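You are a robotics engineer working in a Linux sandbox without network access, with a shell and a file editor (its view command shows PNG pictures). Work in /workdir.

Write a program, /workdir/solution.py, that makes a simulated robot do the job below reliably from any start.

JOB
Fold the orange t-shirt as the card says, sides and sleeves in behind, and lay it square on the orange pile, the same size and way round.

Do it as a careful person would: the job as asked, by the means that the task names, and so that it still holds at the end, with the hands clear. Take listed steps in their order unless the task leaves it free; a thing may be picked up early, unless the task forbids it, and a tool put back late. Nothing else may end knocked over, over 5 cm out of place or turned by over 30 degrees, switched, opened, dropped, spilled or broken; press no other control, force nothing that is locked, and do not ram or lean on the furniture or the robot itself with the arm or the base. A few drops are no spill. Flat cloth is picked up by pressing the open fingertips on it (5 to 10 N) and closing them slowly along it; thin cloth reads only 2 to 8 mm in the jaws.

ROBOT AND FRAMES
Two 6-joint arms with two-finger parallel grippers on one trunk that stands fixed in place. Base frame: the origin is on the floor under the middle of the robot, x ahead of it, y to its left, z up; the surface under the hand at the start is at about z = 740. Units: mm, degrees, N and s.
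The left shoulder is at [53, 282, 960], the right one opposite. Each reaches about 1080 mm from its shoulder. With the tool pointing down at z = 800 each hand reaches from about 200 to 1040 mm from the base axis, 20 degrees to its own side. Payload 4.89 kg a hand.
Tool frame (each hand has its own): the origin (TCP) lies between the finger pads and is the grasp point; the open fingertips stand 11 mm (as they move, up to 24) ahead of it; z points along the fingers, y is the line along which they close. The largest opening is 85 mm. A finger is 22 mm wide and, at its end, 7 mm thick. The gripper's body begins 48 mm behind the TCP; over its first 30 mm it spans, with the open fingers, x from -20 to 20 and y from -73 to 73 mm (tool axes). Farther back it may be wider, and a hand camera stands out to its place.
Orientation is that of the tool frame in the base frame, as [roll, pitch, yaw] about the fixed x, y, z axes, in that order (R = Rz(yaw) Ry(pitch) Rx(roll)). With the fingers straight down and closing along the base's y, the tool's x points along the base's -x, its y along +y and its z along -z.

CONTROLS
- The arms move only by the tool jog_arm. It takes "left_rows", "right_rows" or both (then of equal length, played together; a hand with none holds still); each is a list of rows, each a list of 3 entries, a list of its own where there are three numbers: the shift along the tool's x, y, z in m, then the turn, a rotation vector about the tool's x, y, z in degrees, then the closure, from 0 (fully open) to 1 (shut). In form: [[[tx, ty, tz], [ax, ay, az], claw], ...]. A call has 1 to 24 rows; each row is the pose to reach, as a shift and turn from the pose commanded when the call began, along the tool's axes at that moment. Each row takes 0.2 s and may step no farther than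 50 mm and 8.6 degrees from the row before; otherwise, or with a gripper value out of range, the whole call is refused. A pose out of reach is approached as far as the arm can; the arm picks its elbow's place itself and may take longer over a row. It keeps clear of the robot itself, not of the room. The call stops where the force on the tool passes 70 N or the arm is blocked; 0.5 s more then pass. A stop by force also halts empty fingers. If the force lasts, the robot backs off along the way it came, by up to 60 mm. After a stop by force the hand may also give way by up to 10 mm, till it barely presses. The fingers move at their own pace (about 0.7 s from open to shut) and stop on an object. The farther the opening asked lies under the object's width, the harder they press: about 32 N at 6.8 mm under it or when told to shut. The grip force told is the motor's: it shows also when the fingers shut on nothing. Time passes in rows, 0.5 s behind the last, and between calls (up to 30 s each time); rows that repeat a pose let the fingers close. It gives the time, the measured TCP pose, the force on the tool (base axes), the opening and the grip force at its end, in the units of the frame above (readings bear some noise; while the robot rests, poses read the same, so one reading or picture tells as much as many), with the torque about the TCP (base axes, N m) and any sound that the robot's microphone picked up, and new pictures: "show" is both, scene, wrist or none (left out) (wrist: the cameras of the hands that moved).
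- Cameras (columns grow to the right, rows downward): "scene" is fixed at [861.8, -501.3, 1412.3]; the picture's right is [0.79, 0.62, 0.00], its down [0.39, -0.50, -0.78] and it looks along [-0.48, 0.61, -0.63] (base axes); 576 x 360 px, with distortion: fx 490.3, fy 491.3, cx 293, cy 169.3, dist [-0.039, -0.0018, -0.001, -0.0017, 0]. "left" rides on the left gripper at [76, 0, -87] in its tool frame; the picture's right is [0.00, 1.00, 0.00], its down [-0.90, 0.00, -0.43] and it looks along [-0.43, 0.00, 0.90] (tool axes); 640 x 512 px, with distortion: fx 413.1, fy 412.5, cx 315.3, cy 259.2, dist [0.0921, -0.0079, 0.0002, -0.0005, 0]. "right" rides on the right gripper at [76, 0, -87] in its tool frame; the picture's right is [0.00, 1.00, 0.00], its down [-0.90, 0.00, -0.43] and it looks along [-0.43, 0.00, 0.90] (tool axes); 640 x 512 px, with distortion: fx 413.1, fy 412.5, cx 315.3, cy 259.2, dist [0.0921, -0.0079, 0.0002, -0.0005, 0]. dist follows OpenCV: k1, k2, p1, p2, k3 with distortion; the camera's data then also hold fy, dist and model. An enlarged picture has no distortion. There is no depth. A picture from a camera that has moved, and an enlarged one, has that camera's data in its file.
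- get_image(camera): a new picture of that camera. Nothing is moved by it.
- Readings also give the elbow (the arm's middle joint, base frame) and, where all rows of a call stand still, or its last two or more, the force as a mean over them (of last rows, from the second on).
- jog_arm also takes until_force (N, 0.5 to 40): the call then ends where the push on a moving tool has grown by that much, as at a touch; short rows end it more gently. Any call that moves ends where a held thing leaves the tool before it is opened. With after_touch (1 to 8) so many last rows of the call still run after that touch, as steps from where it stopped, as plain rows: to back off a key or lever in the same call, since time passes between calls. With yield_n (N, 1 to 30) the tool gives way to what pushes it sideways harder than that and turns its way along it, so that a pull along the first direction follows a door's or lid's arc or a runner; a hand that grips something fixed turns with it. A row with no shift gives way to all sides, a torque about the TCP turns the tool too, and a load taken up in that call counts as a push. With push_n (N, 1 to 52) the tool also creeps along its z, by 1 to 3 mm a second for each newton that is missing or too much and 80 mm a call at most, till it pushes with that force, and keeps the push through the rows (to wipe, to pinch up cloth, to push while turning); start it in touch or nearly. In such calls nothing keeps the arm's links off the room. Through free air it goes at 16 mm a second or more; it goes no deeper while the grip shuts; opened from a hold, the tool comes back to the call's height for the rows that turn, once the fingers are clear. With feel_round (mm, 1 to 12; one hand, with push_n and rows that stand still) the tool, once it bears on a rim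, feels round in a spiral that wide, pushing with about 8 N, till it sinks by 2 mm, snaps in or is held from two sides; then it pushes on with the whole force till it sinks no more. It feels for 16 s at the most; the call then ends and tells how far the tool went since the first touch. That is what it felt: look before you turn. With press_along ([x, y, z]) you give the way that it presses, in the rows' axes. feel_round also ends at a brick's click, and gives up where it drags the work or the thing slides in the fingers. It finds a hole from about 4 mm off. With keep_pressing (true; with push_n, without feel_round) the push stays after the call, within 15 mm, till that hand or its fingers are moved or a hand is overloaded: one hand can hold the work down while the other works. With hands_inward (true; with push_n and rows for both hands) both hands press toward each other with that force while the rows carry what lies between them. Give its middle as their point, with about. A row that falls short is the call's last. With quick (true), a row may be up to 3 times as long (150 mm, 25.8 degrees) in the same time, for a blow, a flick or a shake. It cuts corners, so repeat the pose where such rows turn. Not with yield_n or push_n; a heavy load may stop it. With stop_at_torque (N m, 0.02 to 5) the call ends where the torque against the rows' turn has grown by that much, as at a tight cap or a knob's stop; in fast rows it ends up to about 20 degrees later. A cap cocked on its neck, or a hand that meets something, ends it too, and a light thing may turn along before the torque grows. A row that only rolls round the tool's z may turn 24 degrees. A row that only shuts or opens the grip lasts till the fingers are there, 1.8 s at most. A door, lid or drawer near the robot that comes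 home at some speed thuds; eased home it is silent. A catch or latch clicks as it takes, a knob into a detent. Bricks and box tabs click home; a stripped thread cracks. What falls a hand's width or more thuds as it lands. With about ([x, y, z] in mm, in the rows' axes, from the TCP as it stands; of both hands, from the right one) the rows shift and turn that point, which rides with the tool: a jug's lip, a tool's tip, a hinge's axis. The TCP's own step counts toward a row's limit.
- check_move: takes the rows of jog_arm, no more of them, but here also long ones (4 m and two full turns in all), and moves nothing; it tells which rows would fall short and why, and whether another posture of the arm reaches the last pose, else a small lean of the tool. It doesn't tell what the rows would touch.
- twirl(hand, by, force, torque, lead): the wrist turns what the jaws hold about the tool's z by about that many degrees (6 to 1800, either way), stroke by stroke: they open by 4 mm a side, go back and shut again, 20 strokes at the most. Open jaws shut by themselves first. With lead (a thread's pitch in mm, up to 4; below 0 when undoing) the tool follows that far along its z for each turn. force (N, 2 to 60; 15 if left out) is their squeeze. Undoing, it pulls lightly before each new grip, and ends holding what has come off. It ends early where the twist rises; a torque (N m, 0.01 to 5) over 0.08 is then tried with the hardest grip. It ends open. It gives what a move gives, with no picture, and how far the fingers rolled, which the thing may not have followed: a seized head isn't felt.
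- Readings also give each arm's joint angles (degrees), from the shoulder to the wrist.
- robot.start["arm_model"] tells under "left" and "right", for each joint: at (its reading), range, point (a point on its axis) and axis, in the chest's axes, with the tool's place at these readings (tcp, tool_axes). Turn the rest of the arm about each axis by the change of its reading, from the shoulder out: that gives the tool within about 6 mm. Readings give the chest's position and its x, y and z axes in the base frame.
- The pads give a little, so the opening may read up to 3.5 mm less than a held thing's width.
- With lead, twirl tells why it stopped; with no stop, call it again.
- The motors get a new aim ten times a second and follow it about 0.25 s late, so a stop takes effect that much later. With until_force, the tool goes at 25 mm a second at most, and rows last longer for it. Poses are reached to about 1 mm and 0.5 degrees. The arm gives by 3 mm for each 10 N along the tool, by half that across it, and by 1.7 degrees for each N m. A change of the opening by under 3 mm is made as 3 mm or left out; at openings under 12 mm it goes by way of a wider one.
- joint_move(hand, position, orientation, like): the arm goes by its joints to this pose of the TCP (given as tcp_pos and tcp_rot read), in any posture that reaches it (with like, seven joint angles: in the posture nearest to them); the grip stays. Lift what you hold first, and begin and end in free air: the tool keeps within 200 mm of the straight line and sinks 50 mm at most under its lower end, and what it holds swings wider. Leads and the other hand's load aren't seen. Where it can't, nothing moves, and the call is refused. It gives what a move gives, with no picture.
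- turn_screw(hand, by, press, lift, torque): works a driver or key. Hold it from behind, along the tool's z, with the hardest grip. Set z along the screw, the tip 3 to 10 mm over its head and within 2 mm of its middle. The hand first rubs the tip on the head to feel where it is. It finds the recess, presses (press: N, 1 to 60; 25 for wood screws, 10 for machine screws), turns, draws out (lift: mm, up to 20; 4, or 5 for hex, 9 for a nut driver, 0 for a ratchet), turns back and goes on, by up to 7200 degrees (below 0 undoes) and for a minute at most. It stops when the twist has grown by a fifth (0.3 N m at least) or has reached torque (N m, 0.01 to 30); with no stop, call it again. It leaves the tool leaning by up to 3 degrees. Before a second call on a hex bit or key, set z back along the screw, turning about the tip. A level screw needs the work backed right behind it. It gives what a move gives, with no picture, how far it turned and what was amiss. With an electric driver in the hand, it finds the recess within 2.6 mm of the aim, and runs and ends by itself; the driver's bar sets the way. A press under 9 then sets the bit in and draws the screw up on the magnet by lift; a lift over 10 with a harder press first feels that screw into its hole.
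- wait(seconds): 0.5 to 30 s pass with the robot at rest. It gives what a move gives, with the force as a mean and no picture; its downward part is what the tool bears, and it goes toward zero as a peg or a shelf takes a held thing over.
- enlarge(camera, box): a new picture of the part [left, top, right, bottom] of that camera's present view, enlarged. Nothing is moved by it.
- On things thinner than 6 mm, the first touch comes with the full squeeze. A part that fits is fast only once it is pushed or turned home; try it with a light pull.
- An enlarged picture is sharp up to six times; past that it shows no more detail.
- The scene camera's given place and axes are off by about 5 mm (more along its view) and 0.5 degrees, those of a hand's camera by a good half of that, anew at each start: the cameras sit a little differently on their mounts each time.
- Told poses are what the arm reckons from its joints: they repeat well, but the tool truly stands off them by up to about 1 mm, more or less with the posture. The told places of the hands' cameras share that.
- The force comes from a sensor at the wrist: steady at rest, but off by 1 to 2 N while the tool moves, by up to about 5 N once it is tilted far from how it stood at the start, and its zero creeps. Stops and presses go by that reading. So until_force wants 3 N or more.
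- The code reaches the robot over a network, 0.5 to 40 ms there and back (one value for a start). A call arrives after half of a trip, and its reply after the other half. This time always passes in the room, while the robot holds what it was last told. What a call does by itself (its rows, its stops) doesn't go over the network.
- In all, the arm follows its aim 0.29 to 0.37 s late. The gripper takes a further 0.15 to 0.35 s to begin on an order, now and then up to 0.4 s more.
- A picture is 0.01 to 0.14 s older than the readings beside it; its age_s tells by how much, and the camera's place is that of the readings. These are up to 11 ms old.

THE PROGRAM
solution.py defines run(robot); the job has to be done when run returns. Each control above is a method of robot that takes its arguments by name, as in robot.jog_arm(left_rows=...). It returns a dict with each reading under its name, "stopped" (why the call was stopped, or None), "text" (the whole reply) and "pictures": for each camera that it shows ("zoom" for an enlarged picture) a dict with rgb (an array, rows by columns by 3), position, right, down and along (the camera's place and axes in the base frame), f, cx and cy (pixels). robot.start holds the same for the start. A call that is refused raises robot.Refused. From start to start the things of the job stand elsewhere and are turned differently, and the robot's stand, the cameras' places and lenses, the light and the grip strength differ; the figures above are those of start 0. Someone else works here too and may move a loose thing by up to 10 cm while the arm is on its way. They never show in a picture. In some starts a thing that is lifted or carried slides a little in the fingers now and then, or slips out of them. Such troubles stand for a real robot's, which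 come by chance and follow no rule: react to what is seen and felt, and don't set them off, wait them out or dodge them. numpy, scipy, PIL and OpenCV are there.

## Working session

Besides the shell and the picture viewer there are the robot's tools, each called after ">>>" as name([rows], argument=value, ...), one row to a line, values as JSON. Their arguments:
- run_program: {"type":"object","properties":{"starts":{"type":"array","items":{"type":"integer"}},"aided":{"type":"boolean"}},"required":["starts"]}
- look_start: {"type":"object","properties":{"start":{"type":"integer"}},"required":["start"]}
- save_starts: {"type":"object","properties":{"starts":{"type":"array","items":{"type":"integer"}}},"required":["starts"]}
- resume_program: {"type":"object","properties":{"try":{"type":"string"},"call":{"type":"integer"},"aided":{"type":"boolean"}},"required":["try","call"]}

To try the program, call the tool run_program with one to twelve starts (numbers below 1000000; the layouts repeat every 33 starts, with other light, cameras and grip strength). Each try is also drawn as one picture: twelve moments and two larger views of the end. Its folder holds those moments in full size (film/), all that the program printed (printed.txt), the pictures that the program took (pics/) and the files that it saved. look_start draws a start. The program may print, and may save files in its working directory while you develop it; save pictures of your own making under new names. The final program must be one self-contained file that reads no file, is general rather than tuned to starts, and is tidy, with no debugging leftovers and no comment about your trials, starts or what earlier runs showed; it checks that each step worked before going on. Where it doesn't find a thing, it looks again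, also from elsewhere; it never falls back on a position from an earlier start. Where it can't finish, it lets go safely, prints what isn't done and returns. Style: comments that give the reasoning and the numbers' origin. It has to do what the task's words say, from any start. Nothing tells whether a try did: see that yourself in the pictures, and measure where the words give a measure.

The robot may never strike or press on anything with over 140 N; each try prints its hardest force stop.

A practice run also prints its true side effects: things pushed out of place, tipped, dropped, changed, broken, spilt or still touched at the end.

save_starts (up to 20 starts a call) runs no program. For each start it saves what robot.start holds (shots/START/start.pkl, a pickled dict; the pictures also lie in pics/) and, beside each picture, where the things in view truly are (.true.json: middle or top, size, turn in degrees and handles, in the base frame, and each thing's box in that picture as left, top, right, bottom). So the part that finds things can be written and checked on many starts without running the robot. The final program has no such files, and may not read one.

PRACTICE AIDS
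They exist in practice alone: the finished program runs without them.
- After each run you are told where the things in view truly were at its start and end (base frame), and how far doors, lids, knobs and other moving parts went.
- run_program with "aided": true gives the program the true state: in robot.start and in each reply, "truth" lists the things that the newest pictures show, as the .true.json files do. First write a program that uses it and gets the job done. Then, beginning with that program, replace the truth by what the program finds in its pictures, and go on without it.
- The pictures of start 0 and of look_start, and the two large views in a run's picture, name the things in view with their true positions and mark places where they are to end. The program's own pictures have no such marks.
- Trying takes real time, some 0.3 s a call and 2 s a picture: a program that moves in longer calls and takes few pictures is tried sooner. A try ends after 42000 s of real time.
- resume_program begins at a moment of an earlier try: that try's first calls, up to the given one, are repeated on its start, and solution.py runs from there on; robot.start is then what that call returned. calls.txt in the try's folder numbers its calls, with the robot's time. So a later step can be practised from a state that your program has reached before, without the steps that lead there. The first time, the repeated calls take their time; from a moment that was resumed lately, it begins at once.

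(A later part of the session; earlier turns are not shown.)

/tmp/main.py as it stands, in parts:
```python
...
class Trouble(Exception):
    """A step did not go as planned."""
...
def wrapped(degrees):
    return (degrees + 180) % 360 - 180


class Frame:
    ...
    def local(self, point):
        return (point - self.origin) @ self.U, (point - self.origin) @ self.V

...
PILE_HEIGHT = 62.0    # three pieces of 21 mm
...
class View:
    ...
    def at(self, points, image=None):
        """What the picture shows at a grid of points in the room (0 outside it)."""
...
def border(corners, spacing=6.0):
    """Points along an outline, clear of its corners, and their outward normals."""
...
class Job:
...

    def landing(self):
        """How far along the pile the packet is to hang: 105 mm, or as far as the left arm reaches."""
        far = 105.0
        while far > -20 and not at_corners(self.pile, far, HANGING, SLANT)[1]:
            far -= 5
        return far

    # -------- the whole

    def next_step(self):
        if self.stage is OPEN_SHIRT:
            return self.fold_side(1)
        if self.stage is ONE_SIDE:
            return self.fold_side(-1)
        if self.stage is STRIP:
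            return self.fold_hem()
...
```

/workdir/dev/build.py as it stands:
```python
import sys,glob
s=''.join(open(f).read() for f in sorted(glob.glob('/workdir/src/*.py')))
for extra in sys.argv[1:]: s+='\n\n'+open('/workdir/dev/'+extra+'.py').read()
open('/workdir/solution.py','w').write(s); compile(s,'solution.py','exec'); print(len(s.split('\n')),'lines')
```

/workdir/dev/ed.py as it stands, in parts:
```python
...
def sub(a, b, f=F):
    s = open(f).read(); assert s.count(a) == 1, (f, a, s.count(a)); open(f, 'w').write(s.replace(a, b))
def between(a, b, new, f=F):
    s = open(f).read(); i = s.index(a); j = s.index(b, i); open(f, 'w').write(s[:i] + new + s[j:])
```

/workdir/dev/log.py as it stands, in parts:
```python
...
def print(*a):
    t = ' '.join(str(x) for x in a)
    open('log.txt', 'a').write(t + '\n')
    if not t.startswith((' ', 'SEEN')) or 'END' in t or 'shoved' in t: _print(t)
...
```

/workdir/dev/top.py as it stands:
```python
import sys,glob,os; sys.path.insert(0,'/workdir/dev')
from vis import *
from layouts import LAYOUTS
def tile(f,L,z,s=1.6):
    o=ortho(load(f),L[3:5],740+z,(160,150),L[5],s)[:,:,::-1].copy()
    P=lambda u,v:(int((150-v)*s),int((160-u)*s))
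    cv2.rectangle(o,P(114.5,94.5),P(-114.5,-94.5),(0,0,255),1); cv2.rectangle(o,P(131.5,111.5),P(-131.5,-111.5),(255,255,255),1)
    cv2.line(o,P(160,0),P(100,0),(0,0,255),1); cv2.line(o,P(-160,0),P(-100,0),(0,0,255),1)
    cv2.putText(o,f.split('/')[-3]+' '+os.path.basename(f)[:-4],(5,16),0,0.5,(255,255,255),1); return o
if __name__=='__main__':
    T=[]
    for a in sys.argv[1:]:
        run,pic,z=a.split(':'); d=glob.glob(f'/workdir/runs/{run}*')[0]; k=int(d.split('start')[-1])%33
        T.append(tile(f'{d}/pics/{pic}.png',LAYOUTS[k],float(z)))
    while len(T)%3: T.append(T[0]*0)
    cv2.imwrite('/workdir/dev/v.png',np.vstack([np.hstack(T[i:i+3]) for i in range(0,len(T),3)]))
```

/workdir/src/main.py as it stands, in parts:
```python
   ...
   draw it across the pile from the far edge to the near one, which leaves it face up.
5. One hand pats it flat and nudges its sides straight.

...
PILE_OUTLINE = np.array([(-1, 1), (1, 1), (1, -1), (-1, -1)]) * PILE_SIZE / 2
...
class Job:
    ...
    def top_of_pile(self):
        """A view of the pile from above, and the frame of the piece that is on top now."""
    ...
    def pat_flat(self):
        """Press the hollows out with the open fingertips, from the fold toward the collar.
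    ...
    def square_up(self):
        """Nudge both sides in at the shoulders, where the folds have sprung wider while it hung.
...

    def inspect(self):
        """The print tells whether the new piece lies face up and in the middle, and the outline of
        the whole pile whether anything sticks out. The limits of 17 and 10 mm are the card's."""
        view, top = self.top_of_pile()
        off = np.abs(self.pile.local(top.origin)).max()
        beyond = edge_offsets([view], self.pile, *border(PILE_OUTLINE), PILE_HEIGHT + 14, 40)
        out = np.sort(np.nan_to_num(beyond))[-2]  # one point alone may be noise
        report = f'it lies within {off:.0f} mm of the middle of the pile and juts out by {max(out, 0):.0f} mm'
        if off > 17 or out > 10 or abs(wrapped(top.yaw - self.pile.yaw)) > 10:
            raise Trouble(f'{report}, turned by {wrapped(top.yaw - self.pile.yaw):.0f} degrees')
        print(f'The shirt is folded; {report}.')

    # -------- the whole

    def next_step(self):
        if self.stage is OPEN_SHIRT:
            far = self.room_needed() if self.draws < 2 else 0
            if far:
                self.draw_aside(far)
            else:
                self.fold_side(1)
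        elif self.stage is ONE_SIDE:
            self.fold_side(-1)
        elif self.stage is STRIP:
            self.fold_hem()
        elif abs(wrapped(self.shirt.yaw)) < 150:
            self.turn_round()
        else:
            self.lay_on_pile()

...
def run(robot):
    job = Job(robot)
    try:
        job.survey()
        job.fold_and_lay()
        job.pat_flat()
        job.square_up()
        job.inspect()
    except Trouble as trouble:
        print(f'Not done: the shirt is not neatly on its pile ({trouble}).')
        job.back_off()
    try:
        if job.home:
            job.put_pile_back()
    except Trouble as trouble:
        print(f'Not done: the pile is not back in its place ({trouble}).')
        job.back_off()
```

View /workdir/runs/058_start211/film.png

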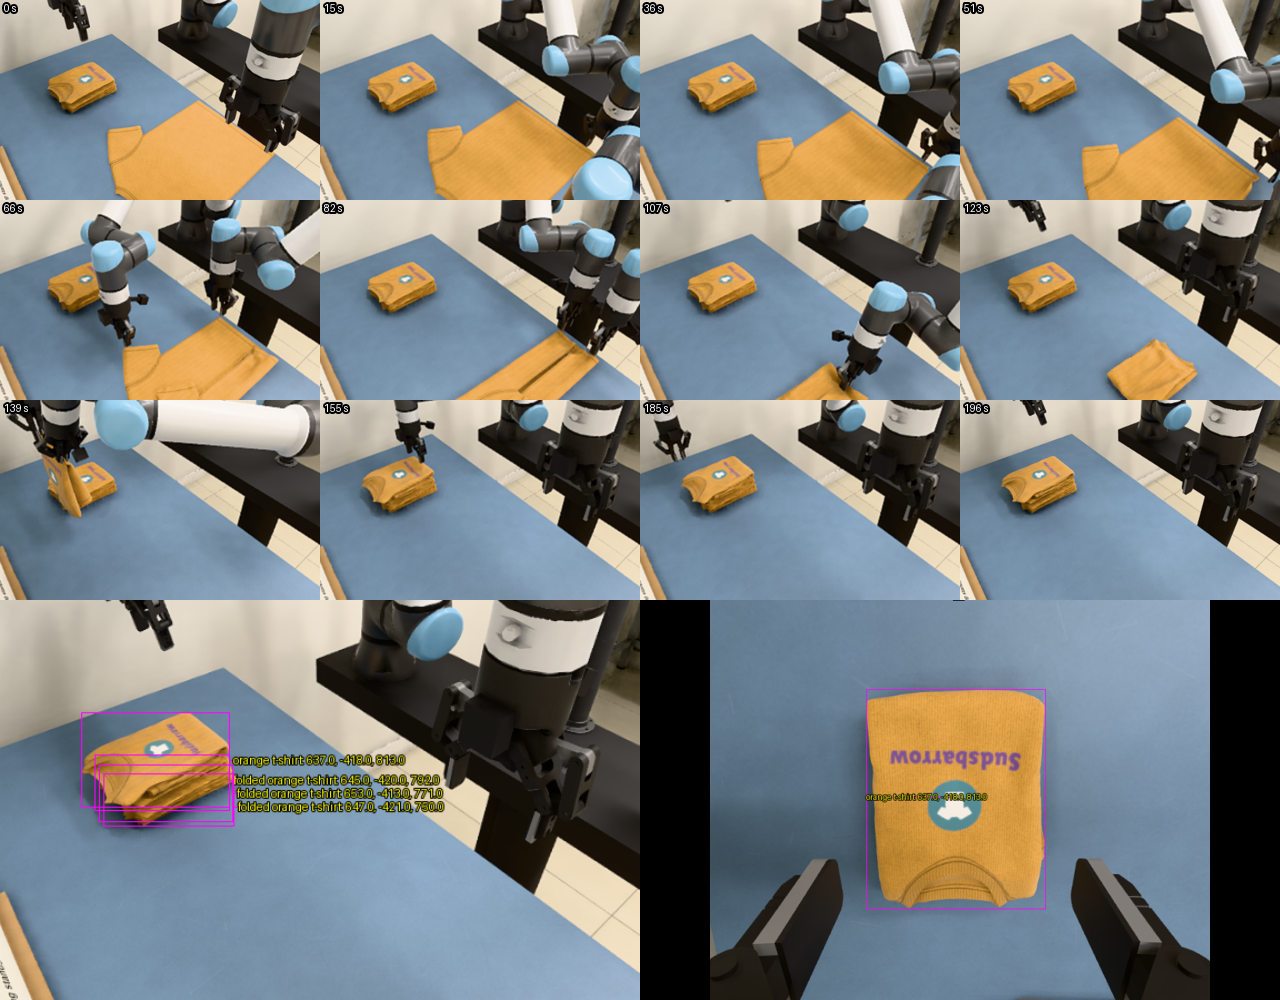

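View /workdir/runs/058_start218/film.png

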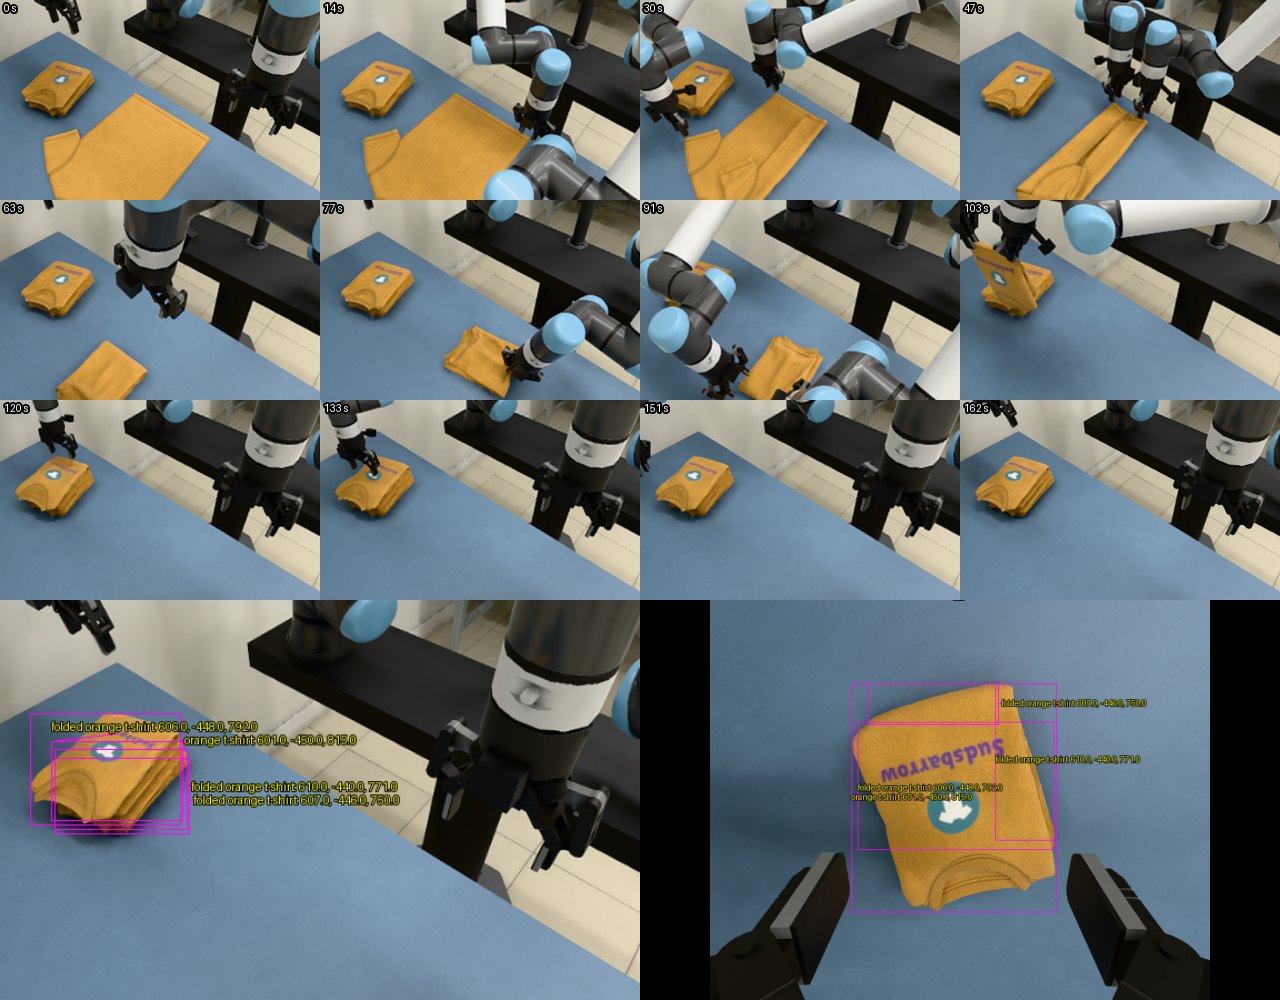

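```bash
cd /workdir && cat dev/corr.py dev/end.py dev/log.py dev/slip.py dev/stereo.py; python3 -c "
from PIL import Image
print(Image.open('runs/058_start211/film.png').size)"
```

```text
import sys,glob,re,os; sys.path.insert(0,'/workdir/src')
from main import *
for a in sys.argv[1:]:
  for d in sorted(glob.glob(f'/workdir/runs/{a}*')):
    f=d+'/log.txt' if os.path.exists(d+'/log.txt') else d+'/printed.txt'; t=open(f).read()
    end=re.findall(r'END truth own (\[\[.*?\]\]) neck (\[.*?\]) corners (\[\[.*?\]\]) top (\S+)',t)
    if not end: continue
    own,neck,cor,top=[np.array(eval(x)) for x in end[-1]]
    pre=t[:t.rfind('pinched')]; p=[float(x) for x in re.findall(r'print True \[(.*?)\]',pre)[-1].split()]
    P=Frame(p[:2],p[2]); st=next((s for s in STANCES if at_corners(P,FAR,HANGING,SLANT,[s])[1]),(99,99))
    beside = next((v for v in range(90, 300, 30) if at_corners(P.moved(FAR, v), 0, HANGING, 0, STANCES[:1])[1]), 300)
    hi=cor[cor[:,0]>0]; lo=cor[cor[:,0]<0]; hi=hi[np.argsort(-hi[:,1])]; lo=lo[np.argsort(-lo[:,1])]
    w=re.findall(r'l: w (\S+) .* r: w (\S+) ',t[t.rfind('pinched'):])[:2]
    print(d.split('/')[-1][:3],d.split('start')[-1].ljust(3),np.round(p).astype(int),'st',tuple(float(x) for x in st),'bes',beside,'| slv',own[2,0],own[3,0],'hem',own[0,1],own[1,1],'| W',hi[0,1]-hi[1,1],lo[0,1]-lo[1,1],'shear',hi[0,0]-hi[1,0],lo[0,0]-lo[1,0],'v',hi[:,1].mean(),lo[:,1].mean(),'u',int(neck[0]),lo[:,0].mean(),'top',int(top),'w',*[x for y in w for x in y])
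import sys,glob,os; sys.path.insert(0,'/workdir/dev')
from top import *
T=[]
for a in sys.argv[1:]:
  for d in sorted(glob.glob(f'/workdir/runs/{a}*'),key=os.path.getmtime):
    k=int(d.split('start')[-1])%33
    r=sorted(glob.glob(d+'/pics/*_right.png'))[-1]; l=sorted(glob.glob(d+'/pics/*_left.png'))[-1]
    t=tile(r,LAYOUTS[k],80,1.3); s=cv2.imread(l)[::-1,::-1][50:250,140:500]; s=cv2.resize(s,(t.shape[1],int(200*t.shape[1]/360)))
    T.append(np.vstack([t,s]))
n=min(4,len(T))
while len(T)%n: T.append(T[0]*0)
cv2.imwrite('/workdir/dev/v.png',np.vstack([np.hstack(T[i:i+n]) for i in range(0,len(T),n)]))
# ---- practice logging
_print = print
def print(*a):
    t = ' '.join(str(x) for x in a)
    open('log.txt', 'a').write(t + '\n')
    if not t.startswith((' ', 'SEEN')) or 'END' in t or 'shoved' in t: _print(t)
def _truth(r, name='orange t-shirt'):
    T = r.get('truth') or []
    T = T['things'] if isinstance(T, dict) else T
    return [t for t in T if t['name'] == name]
_S = {'calls': 0, 'pile': None}
def _tell(job, F, tag):
    r = job.arms.reading; uv = lambda p: [int(round(a)) for a in (*F.local(np.array(p)), p[2] - TABLE)]
    t = _truth(r)
    if t:
        t = t[0]; print(f'      {tag} truth own', [uv(c) for c in t['own_corners']], 'neck', uv(t['neck']), 'corners', [uv(c) for c in t['corners']], 'top', t['top_z'] - TABLE)
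    P = _truth(r, 'folded orange t-shirt')
    if P:
        p = max(P, key=lambda t: t['centre'][2])
        if p['centre'][2] > 785: _S['pile'] = Frame(p['centre'], wrapped(p['yaw'] + 90))
def _wrap(name, after):
    f = getattr(Job, name)
    def g(self, *a, **k):
        out = f(self, *a, **k); after(self, out, *a); return out
    setattr(Job, name, g)
def _state(job):
    r = job.arms.reading
    return f"t {r['time_s']} call {_S['calls']} " + ' '.join(f"{h[0]}: w {r[h + '_opening']} g {r[h + '_grasp_force']} F {r[h + '_wrist_force']}" for h in HANDS)
def _rec(job, out, *a):
    if not out: return print('NOT RECOGNISED')
    pts, ns = border(job.stage.corners); off = edge_offsets(job.views, job.shirt, pts, ns, job.stage.height, 20)
    cut = np.r_[0, np.nonzero(np.abs(np.diff(ns, axis=0)).sum(1) > 1e-6)[0] + 1, len(pts)]; txt = ''
    for a, b in zip(cut, cut[1:]):
        if b - a > 15: txt += ' ' + str([None if np.isnan(c).all() else int(round(np.nanmedian(c))) for c in np.array_split(off[a:b], 5)]).replace(' ', '')
    print('SEEN', job.stage.name, np.round(job.shirt.origin[:2], 1), round(job.shirt.yaw, 1), _state(job).split(' l:')[0], 'edges', txt); _tell(job, job.shirt, 'seen')
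_wrap('recognise', _rec)
_wrap('pinch', lambda job, out, *a: print('   pinched', _state(job)))
_let_go = Job.let_go
def _lg(job, *a): print('   holds', _state(job)); _let_go(job, *a)
Job.let_go = _lg
_wrap('measure_packet', lambda job, out: (print('   packet', np.round(out[0].origin[:2], 1), round(out[0].yaw, 1), 'length %.1f' % out[1]), _tell(job, out[0], 'packet')))
_mismatch = mismatch
def mismatch(views, frame, corners, height, slack=9.0):
    m = _mismatch(views, frame, corners, height, slack); g = fit(views, frame, corners, height)
    print('      mismatch %.2f' % m, 'refit', np.round([*frame.local(g(*middle_of(corners))) - middle_of(corners), g.yaw - frame.yaw], 1) if slack != 9 else '')
    return m
_find_print = find_print
def find_print(view, height):
    f, whole = _find_print(view, height); T = _S['pile']
    print('      print', whole, None if f is None else np.round([*f.origin[:2], f.yaw], 1), '' if f is None or T is None else 'err %s' % np.round([*T.local(f.origin), f.yaw - T.yaw], 1))
    return f, whole
_move = Arms.move
def _counted(robot):
    class R:
        Refused = robot.Refused; start = robot.start
        def __getattr__(s, n):
            def f(**k):
                _S['calls'] += 1; r = getattr(robot, n)(**k)
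                for l in r['text'].split('\n'):
                    if 'short by' in l or 'sound' in l: print('   !!' if n == 'check_move' else '!!', l[:250])
                P = _truth(r, 'folded orange t-shirt')
                if P and max(t['centre'][2] for t in P) > 785:
                    p = max(P, key=lambda t: t['centre'][2]); _S['pile'] = Frame(p['centre'], wrapped(p['yaw'] + 90))
                return r
            return f
    return R()
def stereo(job, P, tag):
    import pickle
    base = eye('right', P(0, 0, 80), 280.0); pics = []
    for dx, dy in ((0, 0), (-70, 0), (0, 70), (-10, -70), (50, 10)):
        v = job.arms.views({'right': shifted(base, dx * X + dy * Y), 'left': PARKED['left']})[0]
        pics.append(dict(v.camera, position=v.place()))
    pickle.dump(dict(pics=pics, frame=(*P.origin[:2], P.yaw)), open(f'stereo_{tag}.pkl', 'wb'))
def inspect(job):
    P = _S['pile'] or job.pile
    stereo(job, P, 'z'); _tell(job, P, 'END')
    job.arms.views({'left': Pose(P(0, 290, 110), leaning(upright(P.yaw - 90), P.V, 35), OPEN), 'right': eye('right', P(0, 0, 80), 300.0)})
_run = run
_init = Job.__init__
def _keep(self, robot): _init(self, robot); _S['job'] = self
Job.__init__ = _keep
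def run(robot):
    _run(_counted(robot))
    try: inspect(_S['job'])
    except Trouble as t: print('inspect', t)
_wrap('calibrate', lambda job, out: print('   offsets', [np.round(job.arms.camera_offset[h], 1).tolist() for h in HANDS]))
_wrap('room_needed', lambda job, out: print('   room', out))
_wrap('shove_pile', lambda job, out, far: print('   shoved', far, _state(job)))
_carry = Job.carry
def carry(self, ways, **o):
    if 'case' not in _S:
        x = _truth(self.arms.robot.start)[0]['centre'][0]; _S['n'] = 0
        _S['case'] = min(((662, 1, 'left', 6), (619, 2, 'left', 9), (699, 3, 'right', 9), (640, 5, 'right', 5)), key=lambda c: abs(c[0] - x))
    _S['n'] += 1; _, n, hand, row = _S['case']
    if _S['n'] == n:
        print('LOSING', _S['case']); told = self.arms.as_told
        def once(rows):
            self.arms.as_told = told; t = told(rows)
            for r in t[hand + '_rows'][row:row + 4]: r[2] = 0.7
            return t
        self.arms.as_told = once
    _carry(self, ways, **o)
Job.carry = carry
import sys,glob,os,pickle; sys.path.insert(0,'/workdir/dev')
from vis import *
from scipy.ndimage import median_filter
def heights(f,s=1.0):
    cache=f[:-4]+'.npz'
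    if os.path.exists(cache): d=np.load(cache); return d['H'],d['im']
    D=pickle.load(open(f,'rb')); x,y,yaw=D['frame']; P=[{k:(np.array(v) if isinstance(v,list) else v) for k,v in p.items()} for p in D['pics']]
    for p in P:
        g=np.log(p['rgb'].astype('f4').sum(2)+30); g=cv2.GaussianBlur(g,(0,0),0.8)-cv2.GaussianBlur(g,(0,0),6); p['col']=p['rgb']; p['rgb']=g
    zs=np.arange(-12,116,1.0); C=[]
    for z in zs:
        I=[ortho(p,(x,y),740+z,(150,130),yaw,s) for p in P]; B=lambda a: cv2.GaussianBlur(a,(0,0),4.0)
        N=[a/np.sqrt(B(a*a)+1e-6) for a in I]
        c=np.array([B(N[i]*N[j]) for i in range(len(N)) for j in range(i)]); C.append(np.sort(c,0)[3:].mean(0))
    C=np.array(C); col=ortho(dict(P[0],rgb=P[0]['col']),(x,y),740+80,(150,130),yaw,s).astype('f4'); warm=((col[...,0]-col[...,2])/(col[...,0]+col[...,2]+1)>0.2)&(col[...,0]>70)
    cs,_=cv2.findContours(warm.astype('u1'),cv2.RETR_EXTERNAL,cv2.CHAIN_APPROX_NONE); m=np.zeros(warm.shape,'u1'); cv2.drawContours(m,[max(cs,key=cv2.contourArea)],-1,1,-1)
    C=np.array([cv2.GaussianBlur(c,(0,0),3.0) for c in C]); lo=np.searchsorted(zs,56)
    H=median_filter(zs[lo+C[lo:].argmax(0)],7); H[m==0]=np.nan
    np.savez(cache,H=H,im=col.astype('u1')); return H,col.astype('u1')
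def measures(H):
    m=np.isfinite(H); inner=cv2.erode(m.astype('u1'),np.ones((13,13),'u1'))>0; h=H[inner]
    r,c=np.nonzero(m); u,v=150-r,130-c; rows=[i for i in np.unique(r) if 150-i<u.max()-30 and 150-i>u.min()+8]
    L=np.array([130-np.nonzero(m[i])[0].min() for i in rows]); R=np.array([130-np.nonzero(m[i])[0].max() for i in rows])
    rect=cv2.minAreaRect(np.c_[c,r].astype('f4'))
    # own axes: from the line through the middles of the rows
    rows=np.array(rows); k=np.polyfit(150-rows,(L+R)/2,1); mid=np.polyval(k,150-rows); l,rr=L-mid,mid-R; W=L-R+1
    own=f'| len {u.max()-u.min()+1} wid {l.max()+rr.max()+1:.0f} med {np.median(W):.0f} low {np.median(W[-25:]):.0f} out {l.max()-np.median(l):.0f}/{rr.max()-np.median(rr):.0f} yaw {np.degrees(k[0]):.1f} v0 {k[1]:.0f} '
    return own+f'| u {u.min()}..{u.max()} v {v.min()}..{v.max()} out L{L.max()-np.median(L):.0f} R{np.median(R)-R.min():.0f} fill {m.sum()/rect[1][0]/rect[1][1]:.2f}', f'median {np.median(h):.0f} p90 {np.percentile(h,90):.0f} max {np.percentile(h,99.5):.0f}'
if __name__=='__main__':
    T=[]
    for a in sys.argv[1:]:
        for f in sorted(glob.glob(f'/workdir/runs/{a}*/**/stereo_*.pkl',recursive=True)):
            H,im=heights(f); t=measures(H); name=f.split('/')[3]+' '+f.split('_')[-1][:-4]; print(name,*t)
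            c=cv2.applyColorMap(np.clip((np.nan_to_num(H)-62)*255/44,0,255).astype('u1'),cv2.COLORMAP_TURBO); c[~np.isfinite(H)]=0
            o=im[:,:,::-1].copy()
            for q in (o,c): cv2.rectangle(q,(130-94,150-114),(130+94,150+114),(255,255,255),1)
            cv2.putText(o,name,(3,14),0,0.45,(255,255,255),1); cv2.putText(c,t[1],(3,14),0,0.45,(255,255,255),1); T.append(np.vstack([o[:280],c[:280]]))
    n=min(int(os.environ.get("N",6)),len(T))
    while len(T)%n: T.append(T[0]*0)
    cv2.imwrite('/workdir/dev/v.png',np.vstack([np.hstack(T[i:i+n]) for i in range(0,len(T),n)]))
(1280, 1000)
```

```bash
cd /workdir && cat > dev/ends.py <<'E'
import sys,glob,cv2,numpy as np
T=[]
for a in sys.argv[1:]:
    for d in sorted(glob.glob(f'/workdir/runs/{a}*')):
        im=cv2.imread(d+'/film.png')[600:]; im=np.hstack([im[:,:640],im[:,760:1160]]); cv2.putText(im,d.split('/')[-1],(400,390),0,0.7,(255,255,255),2); T.append(im)
while len(T)%2: T.append(T[0]*0)
cv2.imwrite('/workdir/dev/v.png',np.vstack([np.hstack(T[i:i+2]) for i in range(0,len(T),2)]))
E
python3 dev/ends.py 058_start203 058_start221 058_start223 058_start227
```

```text
(no output)
```

View /workdir/dev/v.png

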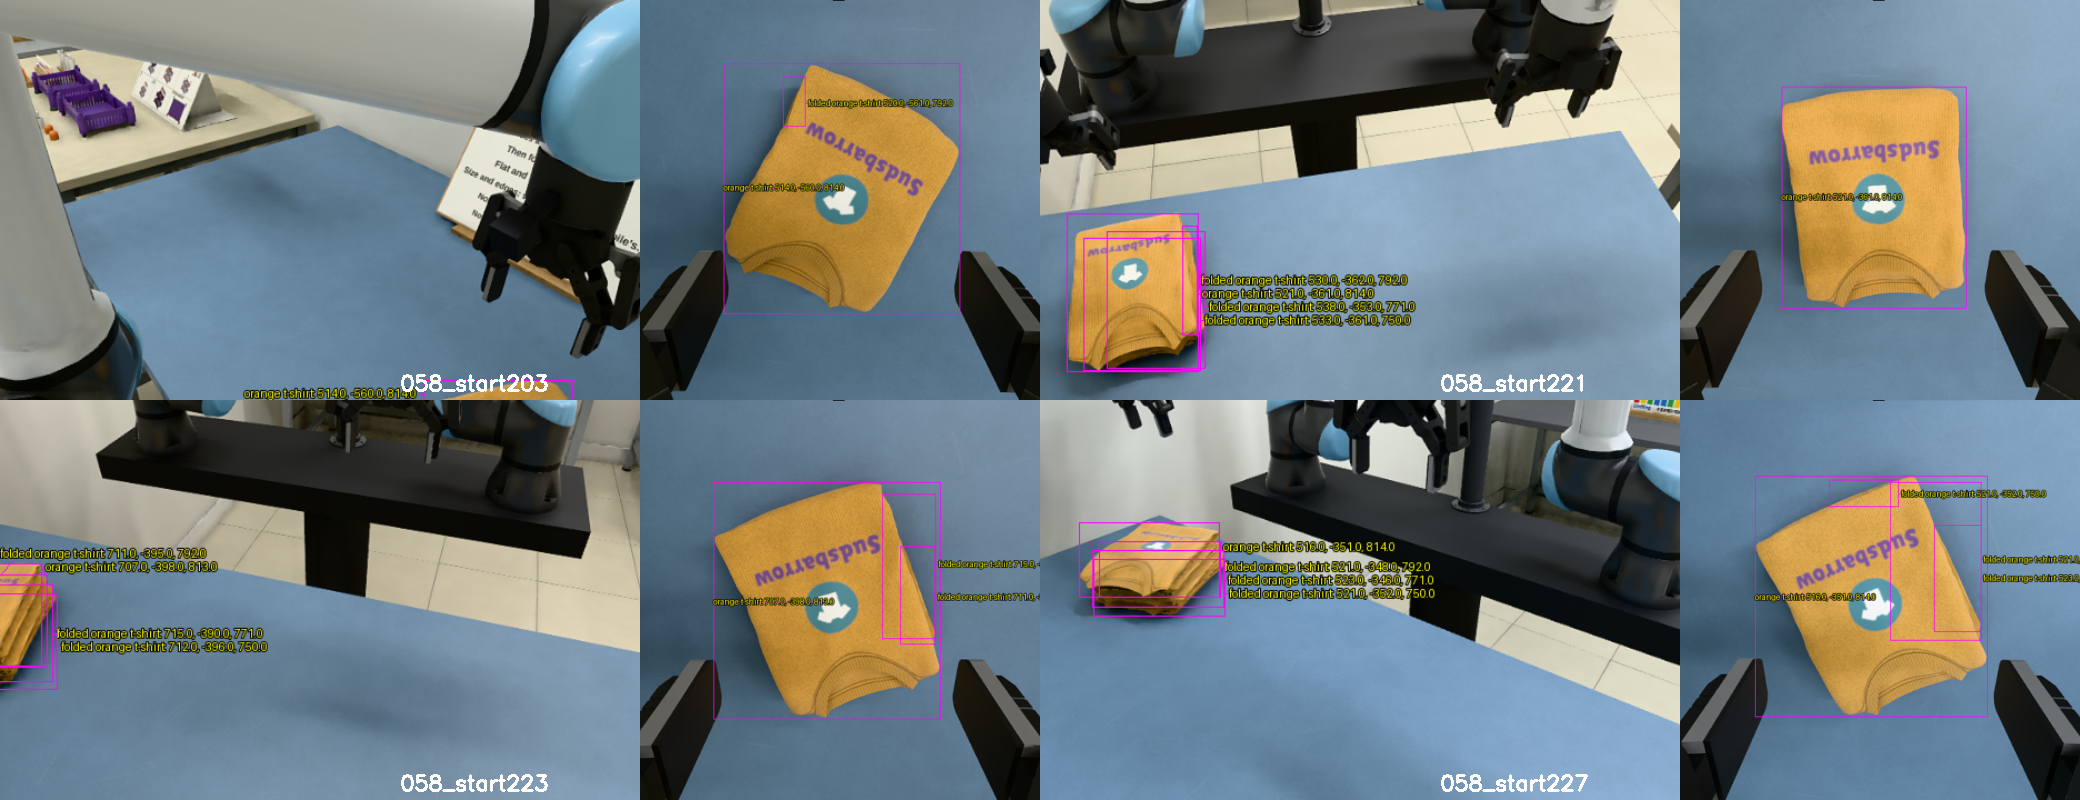

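View /workdir/runs/057_start166/film.png

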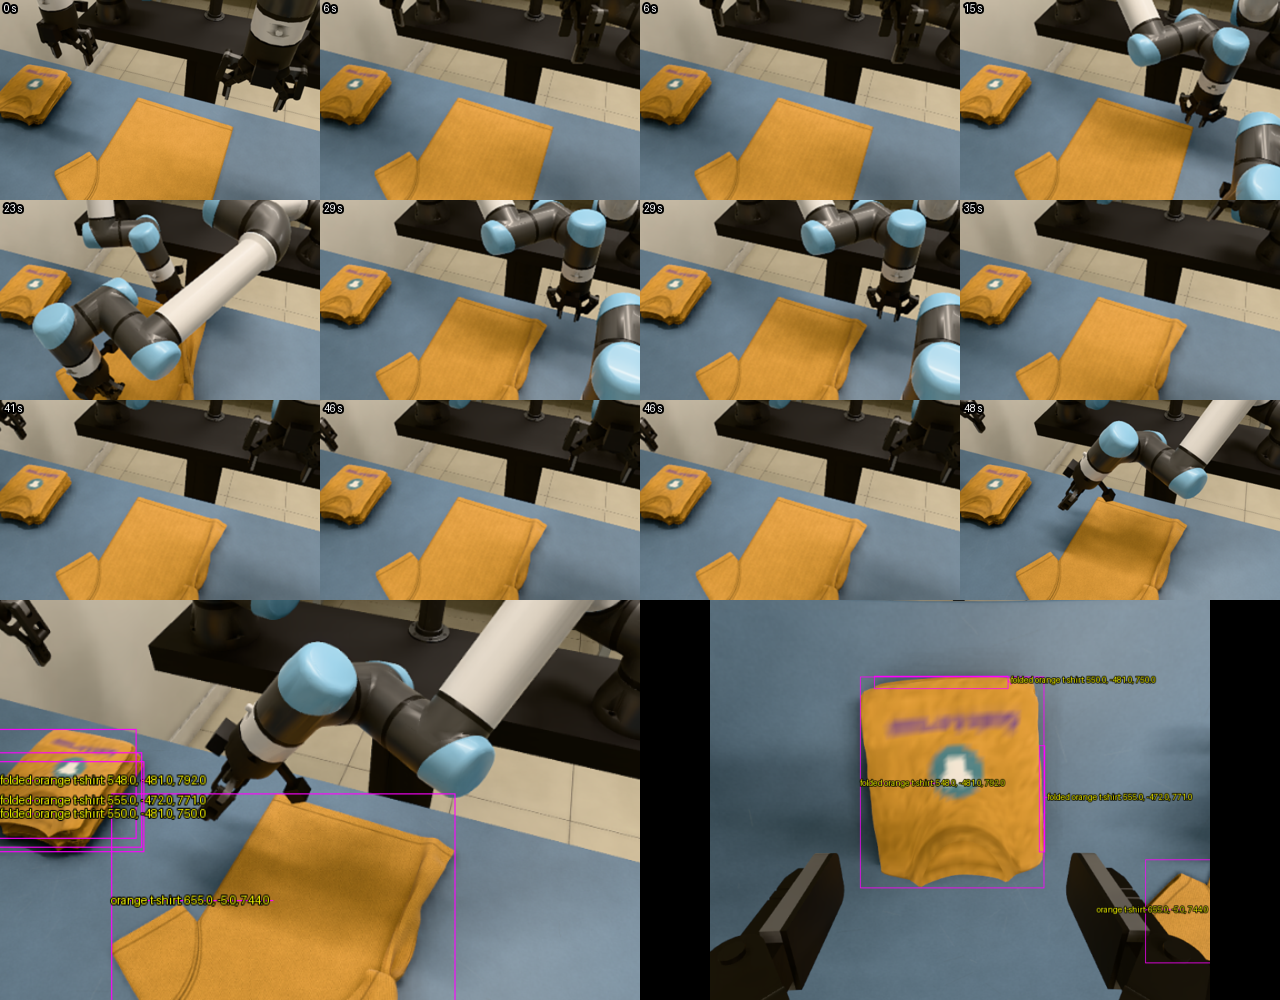

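View /workdir/runs/057_start177/film.png

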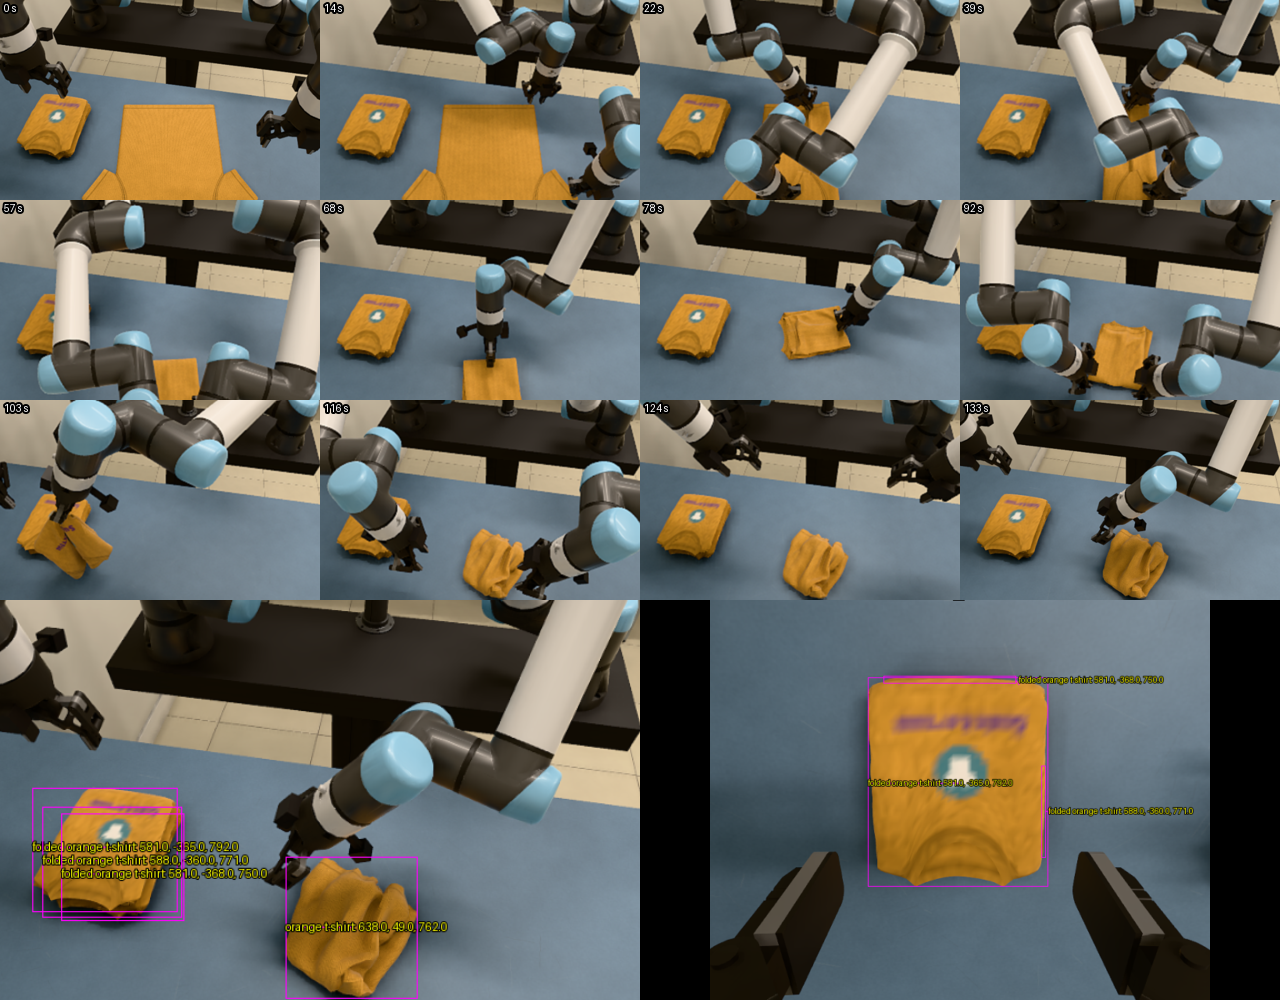

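```bash
cd /workdir && cp src/main.py dev/main_058.bak && for d in runs/045* runs/049* runs/056*; do f=$d/log.txt; [ -f $f ] || f=$d/printed.txt; python3 - $f <<'E'
import sys,re
t=open(sys.argv[1]).read(); t=t[t.rfind('holds'):]
print(sys.argv[1].split('/')[1], re.findall(r'print (\w+)',t), re.findall(r'(The shirt.*|Not done.*)',t))
E
done; cat dev/onlyinspect.py dev/resume.py dev/mkres.py dev/ed.py
```

```text
045_start133 ['True'] ['The shirt is folded; it lies 2 mm along and -1 mm across from the middle of the pile, turned by -2 degrees.']
045_start135 ['True'] ['The shirt is folded; it lies 4 mm along and -1 mm across from the middle of the pile, turned by 1 degrees.']
045_start136 ['True'] ['The shirt is folded; it lies 3 mm along and 1 mm across from the middle of the pile, turned by -1 degrees.']
045_start138 ['True'] ['The shirt is folded; it lies 3 mm along and -1 mm across from the middle of the pile, turned by -2 degrees.']
045_start139 ['True'] ['The shirt is folded; it lies -0 mm along and -1 mm across from the middle of the pile, turned by -2 degrees.']
045_start141 ['True'] ['The shirt is folded; it lies 2 mm along and -1 mm across from the middle of the pile, turned by -1 degrees.']
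045_start142 ['True'] ['The shirt is folded; it lies 0 mm along and 2 mm across from the middle of the pile, turned by 0 degrees.']
045_start143 ['True'] ['The shirt is folded; it lies -1 mm along and -3 mm across from the middle of the pile, turned by -3 degrees.']
045_start144 ['True'] ['The shirt is folded; it lies 3 mm along and -4 mm across from the middle of the pile, turned by -3 degrees.']
045_start146 ['True'] ['The shirt is folded; it lies 3 mm along and -6 mm across from the middle of the pile, turned by -3 degrees.']
045_start147 ['True'] ['The shirt is folded; it lies 2 mm along and 3 mm across from the middle of the pile, turned by -1 degrees.']
045_start148 ['True'] ['The shirt is folded; it lies 8 mm along and -3 mm across from the middle of the pile, turned by -2 degrees.']
049_start150 ['True'] ['The shirt is folded; it lies 3 mm along and -7 mm across from the middle of the pile, turned by -5 degrees.']
049_start151 ['True'] ['The shirt is folded; it lies -3 mm along and 1 mm across from the middle of the pile, turned by -2 degrees.']
049_start152 ['True'] ['The shirt is folded; it lies 4 mm along and -5 mm across from the middle of the pile, turned by -5 degrees.']
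049_start153 ['True'] ['The shirt is folded; it lies 4 mm along and -8 mm across from the middle of the pile, turned by -5 degrees.']
049_start154 ['True'] ['The shirt is folded; it lies -1 mm along and 1 mm across from the middle of the pile, turned by -2 degrees.']
049_start155 ['True'] ['The shirt is folded; it lies 0 mm along and -2 mm across from the middle of the pile, turned by -2 degrees.']
049_start156 ['True'] ['The shirt is folded; it lies 2 mm along and -5 mm across from the middle of the pile, turned by -3 degrees.']
049_start157 ['True'] ['Not done: the shirt is not neatly on its pile (it lies 1 mm along and -10 mm across from the middle of the pile, turned by -8 degrees).']
049_start159 ['True'] ['The shirt is folded; it lies -2 mm along and 1 mm across from the middle of the pile, turned by -3 degrees.']
049_start160 ['True'] ['The shirt is folded; it lies 2 mm along and -4 mm across from the middle of the pile, turned by -4 degrees.']
049_start161 ['True'] ['The shirt is folded; it lies -6 mm along and 3 mm across from the middle of the pile, turned by 0 degrees.']
049_start162 ['True'] ['The shirt is folded; it lies -4 mm along and -1 mm across from the middle of the pile, turned by -3 degrees.']
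056_start196 ['True'] ['The shirt is folded; it lies within 7 mm of the middle of the pile and juts out by 1 mm.']
056_start197 ['True', 'True', 'True'] ['The shirt is folded; it lies within 5 mm of the middle of the pile and juts out by 2 mm.']
def run(robot):
    job = Job(_counted(robot)); job.arms.camera_offset = dict(zip(HANDS, np.array(OFFS, float))); job.pile = Frame(PILE[:2], PILE[2]); _S['pile'] = job.pile
    inspect(job)
def _resume_survey(self):
    self.pile = Frame(RESUME['pile'][:2], RESUME['pile'][2]); self.nearest = RESUME['nearest']
    self.stage = STAGES[RESUME['stage']]; self.shirt = Frame(RESUME['shirt'][:2], RESUME['shirt'][2]); _S['calls'] = RESUME['call']
    self.arms.camera_offset = dict(zip(HANDS, np.array(RESUME.get('offsets', np.zeros((2, 3))), float)))
    self.recognise([(self.stage, self.shirt)], [self.arms.view(h) for h in HANDS])
Job.survey = _resume_survey
import sys,re,numpy as np
d,stage_i=sys.argv[1],int(sys.argv[2]); t=open(f'/workdir/runs/{d}/log.txt').read()
seen=re.findall(r'SEEN (.*?) \[(.*?)\] (\S+) t \S+ call (\d+)',t); s=seen[stage_i]
names=['open shirt','shirt with one side folded','shirt with both sides folded','folded packet']
p=[float(x) for x in re.findall(r'print True \[(.*?)\]',t[t.find('offsets'):])[0].split()]
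R=dict(pile=p,nearest=400.0,stage=names.index(s[0]),shirt=[*map(float,s[1].split()),float(s[2])],call=int(s[3]),offsets=eval(re.findall(r'offsets (.*)',t)[0]))
open('/workdir/dev/r.py','w').write('RESUME = '+repr(R)+'\n'); print(R)
F = '/workdir/src/main.py'
def sub(a, b, f=F):
    s = open(f).read(); assert s.count(a) == 1, (f, a, s.count(a)); open(f, 'w').write(s.replace(a, b))
def between(a, b, new, f=F):
    s = open(f).read(); i = s.index(a); j = s.index(b, i); open(f, 'w').write(s[:i] + new + s[j:])
```

```bash
cd /workdir && PYTHONPATH=dev python3 - <<'E'
from ed import *
between('    def inspect(self):', '    # -------- the whole', '''    def inspect(self):
        """How the new piece lies. Its print tells that it is face up, how far it is off the pile's
        middle and how far turned; the cloth that shows round the pile's top, how far it juts out."""
        view, top = self.top_of_pile()
        points, normals = border(PILE_OUTLINE)
        rays = points[:, None] + np.arange(0.5, 60)[:, None] * normals[:, None]
        cloth = view.at(self.pile(rays[..., 0], rays[..., 1], PILE_HEIGHT + 14)) > 0
        out = np.sort(cloth.cumprod(1).sum(1))[-2]  # one point alone may be noise
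        return np.abs(self.pile.local(top.origin)).max(), abs(wrapped(top.yaw - self.pile.yaw)), out

    def finish(self):
        """Pat and nudge the new piece, once more if it then misses the card's 17 and 10 mm.

        A turn of 9 degrees would put its corners 17 mm off. A piece that has landed over 40 mm off
        is left alone: nudges cannot mend that, and the fingers would come down on it.
        """
        off, turned, out = self.inspect()
        for _ in range(2):
            if max(off, out) > 40:
                break
            self.pat_flat()
            self.square_up()
            off, turned, out = self.inspect()
            if off <= 17 and turned <= 9 and out <= 10:
                print(f'The shirt is folded; it lies {off:.0f} mm off the middle of the pile and juts out by {out} mm.')
                return
        raise Trouble(f'it lies {off:.0f} mm off the middle, turned by {turned:.0f} degrees, and juts out by {out} mm')

''')
sub('''        job.pat_flat()
        job.square_up()
        job.inspect()
''','''        job.finish()
''')
sub("5. One hand pats it flat and nudges its sides straight.","5. One hand pats it flat and nudges its sides straight, and its camera measures the result.")
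E
awk 'length>120{print FILENAME": "FNR}' src/main.py; python3 -m pyflakes src/main.py 2>&1 | head; python3 - <<'E'
import ast,re
s=open('/workdir/src/main.py').read(); t=ast.parse(s)
names=set()
for n in ast.walk(t):
    if isinstance(n,(ast.FunctionDef,ast.ClassDef)): names.add(n.name)
    if isinstance(n,ast.Name) and isinstance(n.ctx,ast.Store): names.add(n.id)
    if isinstance(n,ast.Attribute) and isinstance(n.ctx,ast.Store): names.add(n.attr)
print([n for n in names if len(re.findall(r'\b'+n+r'\b',s))<2])
E
python3 dev/build.py log
```

```text
python3.13: No module named pyflakes
['__call__']
1130 lines
```

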